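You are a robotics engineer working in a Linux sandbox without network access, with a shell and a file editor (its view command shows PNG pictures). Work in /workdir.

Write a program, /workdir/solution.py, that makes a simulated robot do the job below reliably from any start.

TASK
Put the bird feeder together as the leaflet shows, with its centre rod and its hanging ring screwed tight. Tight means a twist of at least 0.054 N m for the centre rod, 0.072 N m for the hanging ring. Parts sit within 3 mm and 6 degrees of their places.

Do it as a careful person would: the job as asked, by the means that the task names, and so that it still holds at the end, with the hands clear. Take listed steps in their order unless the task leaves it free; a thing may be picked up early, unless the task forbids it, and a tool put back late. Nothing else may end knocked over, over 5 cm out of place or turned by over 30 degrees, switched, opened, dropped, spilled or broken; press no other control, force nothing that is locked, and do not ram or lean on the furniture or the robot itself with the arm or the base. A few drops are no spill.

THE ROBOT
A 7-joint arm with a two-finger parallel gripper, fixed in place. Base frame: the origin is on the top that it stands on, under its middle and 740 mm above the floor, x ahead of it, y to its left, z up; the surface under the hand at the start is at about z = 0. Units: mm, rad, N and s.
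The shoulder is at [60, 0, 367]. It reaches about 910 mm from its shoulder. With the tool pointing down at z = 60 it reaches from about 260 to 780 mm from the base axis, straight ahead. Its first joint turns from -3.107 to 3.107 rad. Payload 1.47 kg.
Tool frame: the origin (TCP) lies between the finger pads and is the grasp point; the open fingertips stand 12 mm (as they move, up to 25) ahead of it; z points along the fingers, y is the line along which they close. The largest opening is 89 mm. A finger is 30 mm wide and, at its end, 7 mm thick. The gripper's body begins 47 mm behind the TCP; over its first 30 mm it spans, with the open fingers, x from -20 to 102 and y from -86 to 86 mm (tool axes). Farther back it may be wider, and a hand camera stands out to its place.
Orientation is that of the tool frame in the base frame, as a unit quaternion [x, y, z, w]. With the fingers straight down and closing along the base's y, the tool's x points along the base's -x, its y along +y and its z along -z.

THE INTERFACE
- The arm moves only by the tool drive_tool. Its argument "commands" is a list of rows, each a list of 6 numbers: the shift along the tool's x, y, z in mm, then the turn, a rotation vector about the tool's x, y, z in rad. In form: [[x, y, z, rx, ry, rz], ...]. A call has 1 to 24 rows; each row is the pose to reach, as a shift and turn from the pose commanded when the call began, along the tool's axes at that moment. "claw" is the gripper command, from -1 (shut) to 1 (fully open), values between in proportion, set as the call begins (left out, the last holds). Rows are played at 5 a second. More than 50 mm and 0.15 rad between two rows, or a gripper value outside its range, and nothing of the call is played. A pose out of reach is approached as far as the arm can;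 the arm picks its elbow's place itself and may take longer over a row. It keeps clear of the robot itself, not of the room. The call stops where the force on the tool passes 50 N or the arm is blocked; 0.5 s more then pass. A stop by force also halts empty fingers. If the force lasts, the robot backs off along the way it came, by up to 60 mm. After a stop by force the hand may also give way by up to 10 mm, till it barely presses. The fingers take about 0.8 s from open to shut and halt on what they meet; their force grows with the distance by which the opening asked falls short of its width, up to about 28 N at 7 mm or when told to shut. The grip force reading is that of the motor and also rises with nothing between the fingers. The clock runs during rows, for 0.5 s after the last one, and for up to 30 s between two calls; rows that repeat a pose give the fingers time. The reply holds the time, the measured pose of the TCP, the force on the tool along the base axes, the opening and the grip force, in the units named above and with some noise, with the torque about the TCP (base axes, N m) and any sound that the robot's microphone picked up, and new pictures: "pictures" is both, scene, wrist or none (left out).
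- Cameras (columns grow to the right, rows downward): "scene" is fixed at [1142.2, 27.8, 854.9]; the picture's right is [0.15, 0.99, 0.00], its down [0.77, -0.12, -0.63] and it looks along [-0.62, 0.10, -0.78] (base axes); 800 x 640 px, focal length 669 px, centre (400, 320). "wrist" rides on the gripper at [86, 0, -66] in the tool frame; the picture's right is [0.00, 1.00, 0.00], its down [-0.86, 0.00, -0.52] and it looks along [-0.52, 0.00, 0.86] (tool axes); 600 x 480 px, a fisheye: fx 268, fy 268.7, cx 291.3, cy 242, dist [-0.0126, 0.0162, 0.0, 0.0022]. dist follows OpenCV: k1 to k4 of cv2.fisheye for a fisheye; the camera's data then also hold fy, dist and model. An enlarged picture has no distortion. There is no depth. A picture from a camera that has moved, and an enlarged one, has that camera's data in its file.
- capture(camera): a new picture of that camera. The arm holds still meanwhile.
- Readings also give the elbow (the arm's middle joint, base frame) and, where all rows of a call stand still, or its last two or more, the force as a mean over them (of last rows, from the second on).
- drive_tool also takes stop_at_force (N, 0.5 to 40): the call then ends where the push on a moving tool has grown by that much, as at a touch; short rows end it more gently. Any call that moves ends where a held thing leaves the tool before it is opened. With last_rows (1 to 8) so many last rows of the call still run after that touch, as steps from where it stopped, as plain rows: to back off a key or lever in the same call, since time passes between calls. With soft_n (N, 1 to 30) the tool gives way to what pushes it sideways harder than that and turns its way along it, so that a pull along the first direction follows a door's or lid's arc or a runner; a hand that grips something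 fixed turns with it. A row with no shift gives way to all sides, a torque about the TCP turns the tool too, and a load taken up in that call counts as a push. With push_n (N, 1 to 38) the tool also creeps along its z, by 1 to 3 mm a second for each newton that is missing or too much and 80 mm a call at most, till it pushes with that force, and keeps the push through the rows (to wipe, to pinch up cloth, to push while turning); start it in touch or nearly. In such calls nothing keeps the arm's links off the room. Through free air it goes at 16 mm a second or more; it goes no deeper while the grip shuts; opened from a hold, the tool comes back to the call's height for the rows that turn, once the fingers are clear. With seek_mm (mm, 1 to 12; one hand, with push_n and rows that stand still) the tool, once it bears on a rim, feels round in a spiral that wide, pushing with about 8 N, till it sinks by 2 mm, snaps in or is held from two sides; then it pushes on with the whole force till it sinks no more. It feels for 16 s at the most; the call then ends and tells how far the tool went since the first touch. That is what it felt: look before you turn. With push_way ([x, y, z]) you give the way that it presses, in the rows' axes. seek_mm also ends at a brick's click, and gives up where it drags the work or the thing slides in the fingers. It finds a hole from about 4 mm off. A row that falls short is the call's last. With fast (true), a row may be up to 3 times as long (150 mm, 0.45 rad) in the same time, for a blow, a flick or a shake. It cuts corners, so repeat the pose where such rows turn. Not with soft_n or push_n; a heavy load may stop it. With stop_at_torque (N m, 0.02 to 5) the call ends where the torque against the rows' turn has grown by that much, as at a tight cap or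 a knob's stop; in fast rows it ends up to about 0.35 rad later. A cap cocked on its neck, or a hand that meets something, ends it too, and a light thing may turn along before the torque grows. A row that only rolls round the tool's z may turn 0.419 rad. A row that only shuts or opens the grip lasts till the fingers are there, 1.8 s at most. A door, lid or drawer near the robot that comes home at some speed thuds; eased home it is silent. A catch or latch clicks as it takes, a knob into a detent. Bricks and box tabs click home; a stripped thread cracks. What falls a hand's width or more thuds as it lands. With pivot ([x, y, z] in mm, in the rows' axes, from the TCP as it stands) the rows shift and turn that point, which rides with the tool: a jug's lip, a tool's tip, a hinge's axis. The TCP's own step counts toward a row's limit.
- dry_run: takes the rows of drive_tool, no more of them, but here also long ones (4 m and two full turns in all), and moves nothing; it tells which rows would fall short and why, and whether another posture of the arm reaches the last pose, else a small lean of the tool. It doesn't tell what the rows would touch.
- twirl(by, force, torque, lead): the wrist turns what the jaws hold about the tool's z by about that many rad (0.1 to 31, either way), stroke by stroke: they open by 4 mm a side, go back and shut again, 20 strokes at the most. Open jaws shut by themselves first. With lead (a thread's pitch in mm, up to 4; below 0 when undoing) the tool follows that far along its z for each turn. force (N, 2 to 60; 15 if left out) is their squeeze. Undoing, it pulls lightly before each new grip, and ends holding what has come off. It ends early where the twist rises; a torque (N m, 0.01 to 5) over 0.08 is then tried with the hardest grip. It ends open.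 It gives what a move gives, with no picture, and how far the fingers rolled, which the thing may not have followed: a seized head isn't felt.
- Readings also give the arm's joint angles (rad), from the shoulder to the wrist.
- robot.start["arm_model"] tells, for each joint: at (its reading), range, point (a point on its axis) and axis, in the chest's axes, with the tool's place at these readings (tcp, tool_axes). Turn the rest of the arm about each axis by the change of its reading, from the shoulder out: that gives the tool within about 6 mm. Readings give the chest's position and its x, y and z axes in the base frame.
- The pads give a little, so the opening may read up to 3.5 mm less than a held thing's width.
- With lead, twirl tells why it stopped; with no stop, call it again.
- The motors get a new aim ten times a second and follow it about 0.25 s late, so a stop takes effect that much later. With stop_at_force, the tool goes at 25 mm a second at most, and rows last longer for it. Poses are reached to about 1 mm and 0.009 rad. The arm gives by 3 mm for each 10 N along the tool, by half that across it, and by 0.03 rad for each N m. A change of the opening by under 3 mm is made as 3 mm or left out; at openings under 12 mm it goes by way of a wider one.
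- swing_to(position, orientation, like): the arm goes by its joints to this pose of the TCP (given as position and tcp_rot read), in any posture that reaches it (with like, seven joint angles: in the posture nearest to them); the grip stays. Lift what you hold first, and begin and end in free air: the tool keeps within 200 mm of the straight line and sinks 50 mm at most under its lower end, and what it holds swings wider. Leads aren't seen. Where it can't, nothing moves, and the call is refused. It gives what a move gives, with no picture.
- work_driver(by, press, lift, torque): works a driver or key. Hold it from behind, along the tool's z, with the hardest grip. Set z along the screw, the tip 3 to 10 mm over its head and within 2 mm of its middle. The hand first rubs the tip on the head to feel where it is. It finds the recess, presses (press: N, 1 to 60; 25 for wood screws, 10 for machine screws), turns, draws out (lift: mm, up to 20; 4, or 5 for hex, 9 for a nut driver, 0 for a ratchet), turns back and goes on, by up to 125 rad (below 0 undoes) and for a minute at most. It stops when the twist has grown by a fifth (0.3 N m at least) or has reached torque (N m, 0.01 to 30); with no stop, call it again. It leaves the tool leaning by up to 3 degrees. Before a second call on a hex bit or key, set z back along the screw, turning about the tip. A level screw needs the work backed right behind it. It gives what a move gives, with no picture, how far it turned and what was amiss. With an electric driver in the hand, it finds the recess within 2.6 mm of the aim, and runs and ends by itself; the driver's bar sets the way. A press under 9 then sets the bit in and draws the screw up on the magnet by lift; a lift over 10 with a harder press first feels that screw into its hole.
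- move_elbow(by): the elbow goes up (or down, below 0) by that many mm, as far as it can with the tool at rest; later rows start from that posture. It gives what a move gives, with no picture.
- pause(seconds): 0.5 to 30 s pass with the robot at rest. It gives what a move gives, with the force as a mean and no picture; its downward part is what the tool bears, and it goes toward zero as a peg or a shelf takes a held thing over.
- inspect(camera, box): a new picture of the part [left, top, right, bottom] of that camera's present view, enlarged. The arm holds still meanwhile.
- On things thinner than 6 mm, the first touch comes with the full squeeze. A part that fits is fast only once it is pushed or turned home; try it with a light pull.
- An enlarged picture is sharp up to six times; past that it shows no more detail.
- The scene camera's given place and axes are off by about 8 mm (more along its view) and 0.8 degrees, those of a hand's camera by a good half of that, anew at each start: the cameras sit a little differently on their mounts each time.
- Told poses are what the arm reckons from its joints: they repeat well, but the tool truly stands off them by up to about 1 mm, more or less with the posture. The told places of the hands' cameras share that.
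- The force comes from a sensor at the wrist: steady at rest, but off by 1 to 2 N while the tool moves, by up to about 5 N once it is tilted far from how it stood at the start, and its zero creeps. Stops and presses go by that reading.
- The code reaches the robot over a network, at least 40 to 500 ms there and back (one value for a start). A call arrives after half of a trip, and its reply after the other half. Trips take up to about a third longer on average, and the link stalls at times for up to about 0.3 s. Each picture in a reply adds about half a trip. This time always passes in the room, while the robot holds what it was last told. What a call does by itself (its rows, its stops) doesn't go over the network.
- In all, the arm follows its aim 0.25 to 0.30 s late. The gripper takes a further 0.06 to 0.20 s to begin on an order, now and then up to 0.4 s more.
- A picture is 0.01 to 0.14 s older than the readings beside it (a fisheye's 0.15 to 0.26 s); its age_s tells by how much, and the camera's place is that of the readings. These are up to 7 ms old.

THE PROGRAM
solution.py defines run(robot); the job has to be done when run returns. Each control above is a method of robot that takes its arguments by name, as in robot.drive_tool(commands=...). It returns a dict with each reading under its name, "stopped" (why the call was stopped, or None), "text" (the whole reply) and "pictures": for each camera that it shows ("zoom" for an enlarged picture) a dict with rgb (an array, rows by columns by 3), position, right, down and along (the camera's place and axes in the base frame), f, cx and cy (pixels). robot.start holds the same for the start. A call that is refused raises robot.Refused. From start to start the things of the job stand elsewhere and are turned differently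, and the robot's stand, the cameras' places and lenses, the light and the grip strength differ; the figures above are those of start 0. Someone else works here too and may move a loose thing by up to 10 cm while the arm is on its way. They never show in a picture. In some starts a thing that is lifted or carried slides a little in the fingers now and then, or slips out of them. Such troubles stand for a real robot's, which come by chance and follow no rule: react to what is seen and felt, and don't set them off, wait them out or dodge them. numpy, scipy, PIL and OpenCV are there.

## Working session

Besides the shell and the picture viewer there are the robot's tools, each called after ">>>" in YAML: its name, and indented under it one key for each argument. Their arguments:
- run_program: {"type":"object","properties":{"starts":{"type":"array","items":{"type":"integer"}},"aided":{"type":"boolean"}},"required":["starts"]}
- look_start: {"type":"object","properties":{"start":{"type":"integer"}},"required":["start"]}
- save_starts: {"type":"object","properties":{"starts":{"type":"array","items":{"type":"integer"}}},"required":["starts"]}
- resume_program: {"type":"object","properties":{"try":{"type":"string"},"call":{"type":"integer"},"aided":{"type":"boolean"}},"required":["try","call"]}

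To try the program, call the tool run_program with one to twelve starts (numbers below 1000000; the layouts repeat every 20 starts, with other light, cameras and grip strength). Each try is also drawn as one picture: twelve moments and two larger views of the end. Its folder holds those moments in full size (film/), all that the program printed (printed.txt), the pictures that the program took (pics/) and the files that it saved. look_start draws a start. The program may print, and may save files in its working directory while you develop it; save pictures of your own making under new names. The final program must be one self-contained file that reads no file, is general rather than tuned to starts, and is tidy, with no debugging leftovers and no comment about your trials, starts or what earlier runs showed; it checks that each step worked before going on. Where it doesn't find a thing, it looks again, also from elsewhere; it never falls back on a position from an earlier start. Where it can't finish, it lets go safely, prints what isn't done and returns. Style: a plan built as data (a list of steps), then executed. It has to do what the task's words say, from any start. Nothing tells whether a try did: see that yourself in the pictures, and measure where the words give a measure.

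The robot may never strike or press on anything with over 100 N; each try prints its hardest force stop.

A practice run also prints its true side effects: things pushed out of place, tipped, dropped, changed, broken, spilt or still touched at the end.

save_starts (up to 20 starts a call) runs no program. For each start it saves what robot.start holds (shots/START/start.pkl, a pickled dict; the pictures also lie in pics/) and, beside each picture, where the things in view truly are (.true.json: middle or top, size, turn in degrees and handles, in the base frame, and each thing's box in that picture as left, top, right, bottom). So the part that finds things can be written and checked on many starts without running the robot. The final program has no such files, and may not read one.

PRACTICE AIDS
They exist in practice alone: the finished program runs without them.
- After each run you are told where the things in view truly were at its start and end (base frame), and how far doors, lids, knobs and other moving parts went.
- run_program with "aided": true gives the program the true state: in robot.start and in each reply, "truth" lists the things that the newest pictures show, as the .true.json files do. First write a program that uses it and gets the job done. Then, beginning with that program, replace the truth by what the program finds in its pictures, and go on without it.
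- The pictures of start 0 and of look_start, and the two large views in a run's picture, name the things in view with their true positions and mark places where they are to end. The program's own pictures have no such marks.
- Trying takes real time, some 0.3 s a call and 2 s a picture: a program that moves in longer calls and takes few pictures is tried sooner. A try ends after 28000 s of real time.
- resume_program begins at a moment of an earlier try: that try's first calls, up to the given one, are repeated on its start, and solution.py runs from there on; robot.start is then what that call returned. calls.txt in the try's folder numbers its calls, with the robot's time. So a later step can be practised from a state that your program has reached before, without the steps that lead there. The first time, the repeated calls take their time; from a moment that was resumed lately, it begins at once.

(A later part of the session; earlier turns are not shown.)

```bash
cd /workdir; ls; wc -l src/*.py; cat build.sh
```

```text
b
build.sh
dev
pics
runs
shots
solution.py
solution_at_0521.py
solution_v14.py
src
src_v1
src_v10
src_v11
src_v12
src_v13
src_v14
src_v2
src_v3
src_v4
src_v5
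src_v6
src_v7
src_v8
src_v9
start0
   304 src/a_geom.py
   358 src/b_shapes.py
   387 src/c_vision.py
   368 src/d_arm.py
   416 src/e_sight.py
   176 src/f_planner.py
   362 src/g_job.py
    15 src/z_run.py
  2386 total
#!/bin/bash
# build.sh            -> final program;  build.sh dev [extra.py] -> with development hooks
cd /workdir
if [ "$1" = dev ]; then cat src/*.py dev/hook.py $2 > solution.py; else cat src/*.py | grep -v '^\s*dbg(' > solution.py; fi
python3 -m py_compile solution.py && wc -l solution.py; rm -rf __pycache__
```

```bash
cd /workdir; diff -r src_v14 src; cat dev/t126.py
```

```text
diff -r src_v14/b_shapes.py src/b_shapes.py
244a245,250
> def pinches(points, width, yaws=(0,), rolls=(0,)):
>     """Grips from all sides, some with a mere corner of the pads: enough to fetch a part out of a tight spot."""
>     return [replace(grip, cost=abs(pad[0]) / 8 + 4 / pad[1]) for pad in itertools.product((0, *either(5, 10)), (5, 2))
>             for point in points for grip in grips(point, width, yaws, range(-175, 180, 10), rolls, pad)]
> 
> 
250c256
<     upside down has its length given. On a soft part the fingers close only as far as shut.
---
>     upside down has its length given. On a soft part the fingers close only a little under its width.
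257c263
<     shut: float = 0.0
---
>     soft: bool = False
299c305,307
<     "washer": Kind(ANY_TURN, (0,), grips((0, 0, 5), 30.9, pitches=(0, *LEANING), pad=(9.5, 2.6)), length=7, shut=28),
---
>     "washer": Kind(ANY_TURN, (0,), [
>         *grips((0, 0, 5), 30.9, pitches=(0, *LEANING), pad=(9.5, 2.6)),
>         *grips((0, 0, 3.5), 30.9, pitches=either(50, 58), pad=(0, 3), cost=4)], length=7, soft=True),
306a315,325
> }
> 
> PINCHES = {
>     "rod": pinches(np.outer((20, 50, 80, 110), UP), 10),
>     "cone": pinches([(0, 0, 28)], 19) + pinches([(0, 0, 1.5)], 54),
>     "post": pinches(np.outer((10, 30, 50), UP), 15.8),
>     "pane": pinches([(0, 0, 76), *corners((-31, 0, 40), (31, 0, 76))[[0, 1, 4, 5]]], 3) + pinches(np.outer((10, 40), UP), 71, either(90)),
>     "perch": pinches([(x, 0, 36) for x in (0, *either(17, 38))], 12) + pinches([(x, 0, 10) for x in either(PIN)], 6),
>     "washer": pinches([(0, 0, 6.2)], 30.9) + pinches([(12, 0, 3.5)], 7, rolls=[90]),
>     "ring": pinches([(0, 0, 6.5)], 23.8, range(0, 180, 15)) + pinches([(0, 0, 28)], 31.8, [90])
>     + pinches((0, 0, 28) + 13.1 * around((0, 1, 0), 8), 5.6),
diff -r src_v14/c_vision.py src/c_vision.py
169,170c169,170
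< def support(body, views, covers=(), within=0.6):
<     """The share of the body's visible outline that the pictures bear out."""
---
> def support(body, views, covers=(), within=0.6, least=25):
>     """The share of the body's visible outline that the pictures bear out; it falls if fewer points than least show."""
172c172
<     return hits.sum() / max(len(hits), 25)
---
>     return hits.sum() / max(len(hits), least)
diff -r src_v14/e_sight.py src/e_sight.py
272c272
<         """The best sighting of a part whose place isn't known: in a holder, standing, lying, or leaning in the rack."""
---
>         """The best sighting of a part whose place isn't known: in a holder, standing, lying, in the rack or on the roof."""
286a287,291
>         if "roof" in self.feeder and norm(self.things["roof"].centre - middle) < reach:
>             for tilt, height in itertools.product(rad(KINDS[kind].tilts), (7, 16)):
>                 for body in hunt(kind, views, carry(self.things["roof"].pose, height * UP), 68, tilt):
>                     if best[0] < 0.8:
>                         best = max(best, self.at_rest(name, lean_into_place(body, views, self.covers(name), 9), views), key=score)
335c340,341
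<                 best = max(best, (support(seen, views, covers) - 0.15 * (not self.space.steady(name, seen)), seen), key=score)
---
>                 shown = support(seen, views, covers, least=120) - 0.15 * (not self.space.steady(name, seen))
>                 best = max(best, (shown, seen), key=score)
377c383,386
<         """Measures how the part sits in the fingers, where it may have slid or rolled; tells whether it shows there."""
---
>         """Measures how the part sits in the fingers, where it may have slid or rolled; tells whether it shows there.
> 
>         The arm may hide it from the fixed camera, whose picture comes last; then the hand camera's has to do.
>         """
395a405,406
>         elif len(views) > 1 and support(seen, views[:1], covers) > 0.7:
>             return self.measure_load(views[:1], grip, doubted)
diff -r src_v14/f_planner.py src/f_planner.py
30,31c30,31
<     place: Place
<     seat: np.ndarray
---
>     place: Place = None
>     seat: np.ndarray = None
79,80c79,80
<         """The shift that frees a part from what it stands in: upward, or outward from under the robot's stand."""
<         body = self.things[name]
---
>         """The shift that frees a part from what it stands in: upward, or outward from the feeder or the robot's stand."""
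>         body, base = self.things[name], self.things["base"]
81a82,83
>         if self.space.bearer(body.centre) is None and gap_between(body, base, 15) < 15:
>             way = UP + 0.35 * unit((body.centre - base.centre) * (1, 1, 0))
96c98
<         room = np.min([body.distance(points + 7 * UP) for body in self.space.others(name, "rack", "tray")], 0)
---
>         room = np.min([body.distance(points + 7 * UP) for body in self.space.others(name, "tray")], 0)
157a160,176
> 
>     def fetch(self, name):
>         """A move with no place of its own: it just takes a part out of a tight spot. None if no pinch fits."""
>         body, lift, best = self.things[name], self.lift(name), (np.inf, None)
>         for grip in sorted(PINCHES.get(kind_of(name), ()), key=lambda grip: grip.cost):
>             if grip.cost + 0.5 < best[0]:
>                 cost, start = self.cheapest(name, body.pose, grip, lift)
>                 if grip.cost + cost < best[0] and self.comes_out(name, shifted(start, lift), grip):
>                     best = grip.cost + cost, Move(grip, start)
>         return best[1]
> 
>     def comes_out(self, name, part, grip):
>         """Whether a pinch touches a part nowhere else, and the hand can draw it back from a pose into free air."""
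>         hand, shape, tool = hand_shape(round(grip.width + 1.5)), SHAPES[kind_of(name)], part @ grip.tool
>         ways = [(backed(tool, length), margin) for length, margin in ((20, 0), (40, 1), (HOVER, 4))]
>         return gap_between(Body(hand, tool), Body(shape, part), 0) >= 0 and all(
>             self.space.clear(body, margin, [name]) for at, margin in ways for body in (Body(hand, at), Body(shape, at @ inv(grip.tool))))
diff -r src_v14/g_job.py src/g_job.py
6a7
> SQUEEZE = 2.9
42c43
<             arm.line(raised(arm.tool, 25) if arm.held else backed(arm.tool, 25), 5, stop_at_force=15)
---
>             arm.line(raised(arm.tool, 25) if arm.held and self.move.place else backed(arm.tool, 25), 5, stop_at_force=15)
61c62
<         self.arm.fingers(KINDS[kind_of(name)].shut)
---
>         self.arm.fingers(grip.width - SQUEEZE if KINDS[kind_of(name)].soft else 0)
80,81c81,86
<     def pass_over(self, name):
<         """Takes a spare part in place of one without a grip. When all have had their turn, it is looked for anew."""
---
>     def pass_over(self, name, loose):
>         """Takes a spare part in place of one without a grip.
> 
>         When all have had their turn, a loose one is fetched out by any pinch that fits. If none does,
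>         and in every third round, it is looked for anew.
>         """
84a90,92
>         move = loose and self.passed[name] // len(spares) % 3 and self.planner.fetch(name)
>         if move:
>             return move
88a97
>         raise Trouble("no grip is in reach")
93c102,103
<         if lean(things[name].pose) > KINDS[kind_of(name)].wobble + 0.06:
---
>         askew = lean(things[name].pose) > KINDS[kind_of(name)].wobble + 0.06
>         if askew:
95,99c105,106
<         self.move = move = self.planner.choose(step)
<         if move is None:
<             self.pass_over(name)
<             raise Trouble("no grip is in reach")
<         dbg("plan", name, "final" if move.place.final else move.place.guide, "grip", KINDS[kind_of(name)].grips.index(move.grip), xyz(move.start @ move.grip.tool)[:4])
---
>         self.move = move = self.planner.choose(step) or self.pass_over(name, askew or kind_of(name) not in HOLDERS)
>         dbg("plan", name, "pinch" if not move.place else "final" if move.place.final else move.place.guide, "grip", move.grip.width, move.grip.cost, xyz(move.start @ move.grip.tool))
206,207c213,215
<         if self.misses > 6:
<             raise Trouble("the part was set down", self.set_down(name))
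---
>         if self.misses > 6 or not self.move.place:
>             self.things[name] = self.set_down(name)
>             return self.sight.study(name)
212c220
<         self.lower(goal, place, 0 if place.drop or KINDS[kind_of(name)].shut else 8)
---
>         self.lower(goal, place, 0 if place.drop or KINDS[kind_of(name)].soft else 8)
223,233c231,240
<         """Sets the part on a free spot just as it is held; returns where that was."""
<         arm, bearing = self.arm, self.arm.joints.bearing
<         for spot in (place.seat[:3, 3] for place in self.planner.spots(name, 0, [0])):
<             tool = spin(bearing(spot) - bearing(arm.tool[:3, 3])) @ arm.tool
<             load = Body(arm.held.shape, tool @ arm.held.pose)
<             tool = shifted(tool, spot + 15 * UP - (*load.centre[:2], load.vertices[:, 2].min()))
<             angles = arm.joints.solve(tool)
<             if angles is not None and self.space.free(tool, angles, self.move.grip.opening, 3):
<                 self.space.travel(raised(tool, 40))
<                 self.let_down()
<                 return spot
---
>         """Sets the part on a free spot just as it is held; returns it as it was let go."""
>         arm, grip, bearing = self.arm, self.grip, self.arm.joints.bearing
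>         lowest = np.r_[arm.load.vertices, arm.hand.vertices][:, 2].min()
>         for place, angle in itertools.product(self.planner.spots(name, 0, [0]), (0, *either(0.8, 1.6, 2.4))):
>             spot = place.seat[:3, 3]
>             load = turned(arm.load, arm.load.centre, (bearing(spot) - bearing(arm.load.centre) + angle) * UP)
>             part = shifted(load.pose, spot + 10 * UP - (*load.centre[:2], lowest))
>             if self.planner.effort(name, part, grip, 30 * UP) < 3:
>                 self.space.travel(raised(part @ grip.tool, 30))
>                 return self.let_down()
237c244
<         """Lowers the part until something bears it, and lets go."""
---
>         """Lowers the part until something bears it, and lets go; returns it as it was then."""
240c247
<         arm.held, self.misses = None, 0
---
>         load, arm.held, self.misses = arm.load, None, 0
241a249
>         return load
from tools import *
import tools
tools.dbg=lambda *a:None
def jobat(run,i):
    L=load(run)['views']; l=L[i]; job=Job(FakeRobot(5)); job.things.update(bodies(l)); arm=job.arm
    arm.mount=L[i-1]['mount'] if l['mount'] is None else l['mount']; arm.tool=l['at']; arm.angles=arm.joints.solve(arm.tool); arm.opening=l['opening']
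    if l['held']: arm.held=Body(SHAPES[l['held'][0]],l['held'][1])
    job.sight.feeder[:]=['base']+[s.name for s in PLAN if s.name in job.things and job.is_home(s)]
    return job,L
if __name__=='__main__':
    job,L=jobat('042_start1033',190); arm=job.arm; print(xyz(arm.tool),arm.angles,xyz(arm.load.pose)); bearing=arm.joints.bearing
    for spot in (p.seat[:3,3] for p in job.planner.spots('ring',0,[0])):
        tool = spin(bearing(spot) - bearing(arm.tool[:3, 3])) @ arm.tool
        load_ = Body(arm.held.shape, tool @ arm.held.pose)
        tool = shifted(tool, spot + 15 * UP - (*load_.centre[:2], load_.vertices[:, 2].min()))
        a=arm.joints.solve(tool); print(spot,a,a is not None and job.space.links_clear(a,3),job.space.hand_clear(tool,34,3),Body(hand_shape(34),tool).vertices[:,2].min())
    job,L=jobat('042_start1026',144); V=[logview(L[i]) for i in (142,143,144)]
    for v in V: v.slack=.6
    b=job.things['washer']; cov=job.sight.covers('washer')
    for g in list(guesses('washer',b,V))[:5]:
        s=by_its_ends(job.sight.fit_loose('washer',g,V,8),V,cov); print(xyz(s.pose),'%.2f'%support(s,V,cov),len(borne_out(s,V,cov)),'%.2f'%job.sight.shows('washer',s,V))
```

```bash
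cd /workdir; ./build.sh; python3 /tmp/unused.py; cat src/g_job.py; cat src/z_run.py
```

```text
2360 solution.py
False False 138 8

# ---------------------------------------------------------------- the job

ATTEMPTS = 24
TOUCH = 8.0
PITCH = 1.0
SQUEEZE = 2.9

# While screwing, the hand aims this much too low: its push keeps the base from turning along.
PRESS = 3.0

# Where a part that has landed on a rim is tried next.
POKES = [np.eye(4), spin(0.014), spin(-0.014),
         *(pose(way) for way in 0.9 * around(UP, 4)), *(pose(way) for way in 1.8 * around(UP, 8))]

# How far a pane that jams between its posts is swayed to either side, try by try.
SWAYS = (2.2, 2.7)

# A thread is turned to an ample multiple of its least twist; if the fingers slip before, the lesser one will do.
AMPLE, ENOUGH = 1.75, 1.35


class Job:
    def __init__(self, robot):
        self.arm = Arm(robot)
        self.space = Space(self.arm)
        self.things = self.space.things
        self.sight = Sight(self.arm, self.space)
        self.planner = Planner(self.space)
        self.move, self.misses, self.passed, self.tight = None, 0, collections.Counter(), set()

    @property
    def grip(self):
        """The grip as the part now sits in the fingers."""
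        return replace(self.move.grip, tool=inv(self.arm.held.pose))

    def withdraw(self):
        """Draws the hand, and what it holds, out from among the things."""
        arm = self.arm
        for _ in range(8):
            if self.space.hand_clear(arm.tool, arm.opening, 4) and norm(arm.force) < 10:
                return
            arm.line(raised(arm.tool, 25) if arm.held and self.move.place else backed(arm.tool, 25), 5, stop_at_force=15)

    # Taking and letting go

    def hover(self, name, part, grip):
        """Goes to where the open fingers point at a part; part is its pose, turned to suit the grip."""
        self.things[name].pose = part
        if abs(self.arm.opening - grip.opening) > 3:
            self.arm.fingers(grip.opening)
        self.space.travel(backed(part @ grip.tool, HOVER))
        self.arm.rest()

    def reach(self, name, grip):
        arm, tool = self.arm, self.things[name].pose @ grip.tool
        arm.line(backed(tool, 40), rest=0)
        if not arm.line(tool, 4, stop_at_force=7) and apart(arm.tool, tool) > 2.5:
            self.back_off(grip, "the fingers met something on their way")

    def clamp(self, name, grip):
        self.arm.fingers(grip.width - SQUEEZE if KINDS[kind_of(name)].soft else 0)
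        dbg("gap", self.arm.opening, self.arm.force)
        if self.arm.empty:
            self.back_off(grip)
            raise Trouble("the fingers closed on nothing", self.sight.forget(name))
        if not -min(3.8, 0.6 * grip.width) < self.arm.opening - grip.width < 2.5:
            self.back_off(grip, "the fingers did not close on the part")

    def back_off(self, grip, complaint=None):
        """Opens the fingers and draws them back; with a complaint, that grip is trusted less from now on."""
        arm, tool = self.arm, self.arm.tool
        if arm.opening < grip.opening - 3:
            arm.fingers(grip.opening)
        arm.line(backed(tool, 25), 8, rest=0)
        arm.line(backed(tool, HOVER), rest=3)
        if complaint:
            self.planner.failed.append(tool)
            raise Trouble(complaint)

    def pass_over(self, name, loose):
        """Takes a spare part in place of one without a grip.

        When all have had their turn, a loose one is fetched out by any pinch that fits. If none does,
        and in every third round, it is looked for anew.
        """
        things = self.things
        spares = [other for other in things if kind_of(other) == kind_of(name) and other not in self.sight.feeder]
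        self.passed[name] += 1
        move = loose and self.passed[name] // len(spares) % 3 and self.planner.fetch(name)
        if move:
            return move
        if self.passed[name] % len(spares):
            things.update(zip(spares, np.roll([things[other] for other in spares], 1)))
        else:
            self.sight.forget(name)
        raise Trouble("no grip is in reach")

    def pick(self, step):
        """Takes the part, or else a spare one of its kind, and lifts it clear. If it slides far at that, it is put back."""
        arm, name, things = self.arm, step.name, self.things
        askew = lean(things[name].pose) > KINDS[kind_of(name)].wobble + 0.06
        if askew:
            self.sight.study(name)
        self.move = move = self.planner.choose(step) or self.pass_over(name, askew or kind_of(name) not in HOLDERS)
        dbg("plan", name, "pinch" if not move.place else "final" if move.place.final else move.place.guide, "grip", move.grip.width, move.grip.cost, xyz(move.start @ move.grip.tool))
        self.hover(name, move.start, move.grip)
        self.sight.confirm(name)
        if apart(things[name].pose, move.start) > 5:
            return
        lift = self.planner.lift(name)
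        self.reach(name, move.grip)
        self.clamp(name, move.grip)
        arm.hold(things[name].shape, things.pop(name).pose)
        arm.held.pose[1, 3] = inv(move.grip.tool)[1, 3]
        try:
            lifted = arm.line(shifted(arm.tool, lift), 5, stop_at_force=14)
        except Trouble:
            if arm.held:
                self.let_down()
            raise
        if not lifted:
            raise Trouble(f"the lift was stopped: {arm.stopped}")

    # Putting

    def aim(self, step):
        """Brings the part over its place and measures both; returns the pose that it is to end in."""
        arm = self.arm
        for _ in range(4):
            place, seat = self.move.place, self.move.seat
            goal = self.planner.frame(place) @ seat
            tool = goal @ inv(arm.held.pose)
            self.space.travel(raised(tool, place.entry + 20))
            arm.rest()
            close = arm.look(np.r_[arm.load.vertices, raised(goal, place.entry)[:3, 3] + 30 * around(UP, 6)], 10)
            frame = self.planner.frame(place)
            if place.guide:
                frame = self.sight.follow(place.guide, [close, arm.look(self.sight.whole(place.guide).vertices, 10)])
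            if frame is None:
                self.sight.relocate(place.guide)
                self.replan(step)
                continue
            views = [close, self.sight.side_view(place.guide, frame)]
            if not self.sight.measure_load(views, self.move.grip, doubted=self.misses > 1):
                arm.fingers(0)
                raise Trouble("the part does not show in the fingers")
            goal = frame @ seat
            if distance(goal @ inv(arm.held.pose), tool) < 8:
                return goal
            self.replan(step)
        raise Trouble("the part and its place do not keep still")

    def replan(self, step, direct=True):
        """Plans anew for the part as it now sits in the fingers."""
        move = self.planner.choose(step, self.grip, direct)
        dbg("replan", move and (move.place.final, move.place.guide))
        if move is None:
            raise Trouble("no place is in reach with this grip")
        self.move = move

    def lower(self, goal, place, depth):
        """Lowers the part into its place.

        It feels for the seat by as much as depth. Where it lands on a rim, it is lifted off and tried a little aside.
        A touch higher than any rim shows that it hangs lower in the fingers than it seemed.
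        """
        arm, height, pokes = self.arm, place.entry + 20, list(POKES)
        while pokes:
            tried = goal @ pokes.pop(0)
            tool = tried @ inv(arm.held.pose)
            arm.line(raised(tool, height), 6)
            arm.line(raised(tool, -depth), 1.5, rest=0, stop_at_force=TOUCH)
            before, height = height, (arm.load.pose - goal)[2, 3]
            dbg("lower", (arm.load.pose - goal)[:3, 3], arm.force)
            if height < -3:
                raise Trouble("nothing bears the part in its place")
            if height > place.entry + 3:
                arm.hold(arm.held.shape, raised(arm.load.pose, place.entry - height))
                height = place.entry
            if height < place.play:
                return
            if arm.held.shape.clear and height < place.entry - 25:
                return self.work_in(tried, place, depth)
            if height < before - 7 and len(pokes) < len(POKES) - 1:
                goal, pokes = tried, POKES[1:]
            height += 2.5
        raise Trouble("the part does not go in")

    def work_in(self, goal, place, depth):
        """Frees a pane that has missed a groove and forces its posts apart.

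        It is drawn most of the way up and sways as it comes down again, so that the loose posts fall in line with it.
        """
        arm, shares = self.arm, np.linspace(0, 1, 24)
        for sway in SWAYS:
            arm.line(raised(goal, place.entry - 12) @ inv(arm.held.pose), 3)
            for depths in (12 + 8 * shares, 20 + 16 * shares):
                asides = sway * np.sin(2 * np.pi * shares)
                arm.path([goal @ pose((0, aside, place.entry - down)) @ inv(arm.held.pose) for aside, down in zip(asides, depths)],
                         stop_at_force=TOUCH)
                dbg("sway", sway, (arm.load.pose - goal)[:3, 3], arm.force, arm.stopped)
            arm.line(raised(goal, -depth) @ inv(arm.held.pose), 1.5, rest=0, stop_at_force=TOUCH)
            dbg("worked in", (arm.load.pose - goal)[:3, 3], arm.force)
            if (arm.load.pose - goal)[2, 3] < place.play + 1.5:
                return
        raise Trouble("the part jams between the posts")

    def put(self, step):
        """Sets the part in its place, lets go and looks at it. After repeated misses it is set aside for a new grip."""
        arm, name = self.arm, step.name
        self.misses += 1
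        if self.misses > 6 or not self.move.place:
            self.things[name] = self.set_down(name)
            return self.sight.study(name)
        if self.misses == 4:
            self.replan(step, direct=False)
        goal = self.aim(step)
        place, seat = self.move.place, self.move.seat
        self.lower(goal, place, 0 if place.drop or KINDS[kind_of(name)].soft else 8)
        if place.final and step.thread:
            seat = seat @ spin(-self.start_thread(name))
        self.things[name], arm.held, self.misses = arm.load, None, 0
        self.back_off(self.move.grip)
        if place.guide:
            self.sight.check(name, place.guide, raised(seat, -place.drop), place.entry + place.drop + 4)
        else:
            self.sight.study(name)

    def set_down(self, name):
        """Sets the part on a free spot just as it is held; returns it as it was let go."""
        arm, grip, bearing = self.arm, self.grip, self.arm.joints.bearing
        lowest = np.r_[arm.load.vertices, arm.hand.vertices][:, 2].min()
        for place, angle in itertools.product(self.planner.spots(name, 0, [0]), (0, *either(0.8, 1.6, 2.4))):
            spot = place.seat[:3, 3]
            load = turned(arm.load, arm.load.centre, (bearing(spot) - bearing(arm.load.centre) + angle) * UP)
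            part = shifted(load.pose, spot + 10 * UP - (*load.centre[:2], lowest))
            if self.planner.effort(name, part, grip, 30 * UP) < 3:
                self.space.travel(raised(part @ grip.tool, 30))
                return self.let_down()
        raise Trouble("there is no room to set the part down")

    def let_down(self):
        """Lowers the part until something bears it, and lets go; returns it as it was then."""
        arm = self.arm
        arm.line(raised(arm.tool, -30 - arm.load.vertices[:, 2].min()), 2, stop_at_force=TOUCH)
        load, arm.held, self.misses = arm.load, None, 0
        self.back_off(self.move.grip)
        return load

    # Screwing

    def start_thread(self, name):
        """Gives a part on its thread a first turn, as far as its grip allows; returns the angle."""
        arm, grip = self.arm, self.grip
        start = arm.aim @ arm.held.pose
        poses = [raised(start @ spin(-angle), -0.5 - PITCH * angle / (2 * np.pi)) for angle in np.arange(0, 1.5, 0.1)]
        poses = poses[:1] + list(itertools.takewhile(lambda part: self.planner.at_ease(name, part, grip), poses[1:]))
        arm.path([part @ grip.tool for part in poses], stop_at_force=12)
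        dbg("start thread", len(poses), arm.force, arm.moment, arm.stopped)
        return heading(inv(arm.load.pose) @ start)

    def stroke(self, step, position, zero):
        """Turns to the end of the wrist's way, and on by small steps if the part resists; tells whether it is tight."""
        arm, twists = self.arm, []
        arm.roll(max(np.pi / 2 - arm.joints.wrist_turn(arm.aim), 0), position, 0.3, stop_at_torque=0.08)
        dbg("stroke", arm.tool[:3, 3] - position, arm.force, round(arm.moment[2] - zero, 3), "STOP" if arm.stopped else "")
        if not arm.stopped and arm.moment[2] - zero < 0.6 * step.twist:
            return False
        for _ in range(8):
            arm.roll(0.1, position, 0.3)
            twists.append(arm.moment[2] - zero)
            if sum(twist > AMPLE * step.twist for twist in twists) == 2:
                break
        dbg("twists", np.array(twists) * 1000)
        return np.mean(sorted(twists)[-3:]) > ENOUGH * step.twist

    def on_axis(self, name):
        """A part's pose in the base's frame, set upright on the centre line."""
        local = inv(self.things["base"].pose) @ self.things[name].pose
        return pose(local[2, 3] * UP, (0, 0, heading(local)))

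    def screw(self, step):
        """Screws a part home that stands on its thread, half a turn to each grip."""
        arm, name, part, base = self.arm, step.name, self.things[step.name], self.things["base"]
        grip, wrist_turn = KINDS[kind_of(name)].grips[0], arm.joints.wrist_turn
        around_it = replace(grip, width=2 * norm(part.shape.vertices[:, :2], axis=1).max())
        self.hover(name, self.planner.cheapest(name, base.pose @ self.on_axis(name), grip, UP)[1], grip)
        self.sight.check(name, "base", self.on_axis(name), 6)
        part = self.things[name]
        part.pose = base.pose @ self.on_axis(name)
        self.reach(name, grip)
        for _ in range(2 * step.thread + 10):
            zero, start, position = arm.moment[2], wrist_turn(arm.aim), (part.pose @ grip.tool)[:3, 3]
            self.clamp(name, grip)
            tight = self.stroke(step, position - PRESS * UP, zero)
            angle = wrist_turn(arm.aim) - start
            sunk = min(PITCH * angle / (2 * np.pi), (part.pose - step.seat)[2, 3])
            part.pose = raised(part.pose @ spin(-angle), -sunk)
            if tight:
                dbg("tight with", (part.pose - step.seat)[2, 3].round(2), "mm left")
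                self.back_off(around_it)
                self.sight.check(name, "base", level(self.on_axis(name), step.seat[2, 3]), step.thread + 2)
                if (self.things[name].pose - step.seat)[2, 3] > 2.6:
                    raise Trouble("the part is tight but not down")
                return self.tight.add(name)
            arm.fingers(around_it.opening)
            arm.roll(-np.pi * (wrist_turn(arm.aim) > 0.9), position - sunk * UP, 0.39)
        self.back_off(around_it, "the part does not get tight")

    # The steps

    def is_home(self, step):
        """Whether the part stands in its seat, or on its thread."""
        miss = inv(self.things["base"].pose @ step.seat) @ self.things[step.name].pose
        if step.thread:
            return norm(miss[:2, 3]) < 6 and lean(miss) < 0.2 and miss[2, 3] < step.thread + 3
        return norm(miss[:3, 3]) < 2.6 and lean(miss) < 0.07

    def survey(self):
        for _ in range(3):
            try:
                return self.sight.survey()
            except Trouble as trouble:
                print(f"looking round: {trouble}")
        raise Trouble("the things of the job were not found")

    def fit(self, step):
        """Does whatever the part needs next, until it is in its place."""
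        name = step.name
        clue = self.things["rack" if kind_of(name) in HOLDERS else "tray"].centre
        for _ in range(ATTEMPTS):
            try:
                self.withdraw()
                if self.arm.held:
                    self.put(step)
                elif name not in self.things:
                    self.sight.find(step, clue)
                elif not self.is_home(step):
                    self.pick(step)
                elif step.thread and name not in self.tight:
                    self.screw(step)
                else:
                    seat = level(self.on_axis(name), step.seat[2, 3]) if step.thread else step.seat
                    self.things[name].pose = self.things["base"].pose @ seat
                    return self.sight.feeder.append(name)
            except Trouble as trouble:
                print(f"{name}: {trouble}")
                clue = clue if trouble.place is None else trouble.place
        raise Trouble(f"the {name} could not be fitted")

    def leave(self, name):
        """Sets down what is still in the fingers, on a free spot or else right below, and lifts the hand clear."""
        arm = self.arm
        with contextlib.suppress(Trouble):
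            self.withdraw()
            if arm.held:
                self.set_down(name)
        with contextlib.suppress(Trouble):
            if arm.held:
                self.let_down()
        arm.line(raised(arm.tool, max(300 - arm.tool[2, 3], 0)), 5, stop_at_force=15)


def run(robot):
    job = Job(robot)
    undone = [step.name for step in PLAN]
    try:
        job.survey()
        for step in PLAN:
            job.fit(step)
            undone.remove(step.name)
        undone = job.sight.review()
    except (Trouble, robot.Refused) as trouble:
        print(f"stopped: {trouble}")
        job.leave(undone[0] if undone else None)
    print(f"not done: {', '.join(undone)}" if undone else "the feeder is complete")
```

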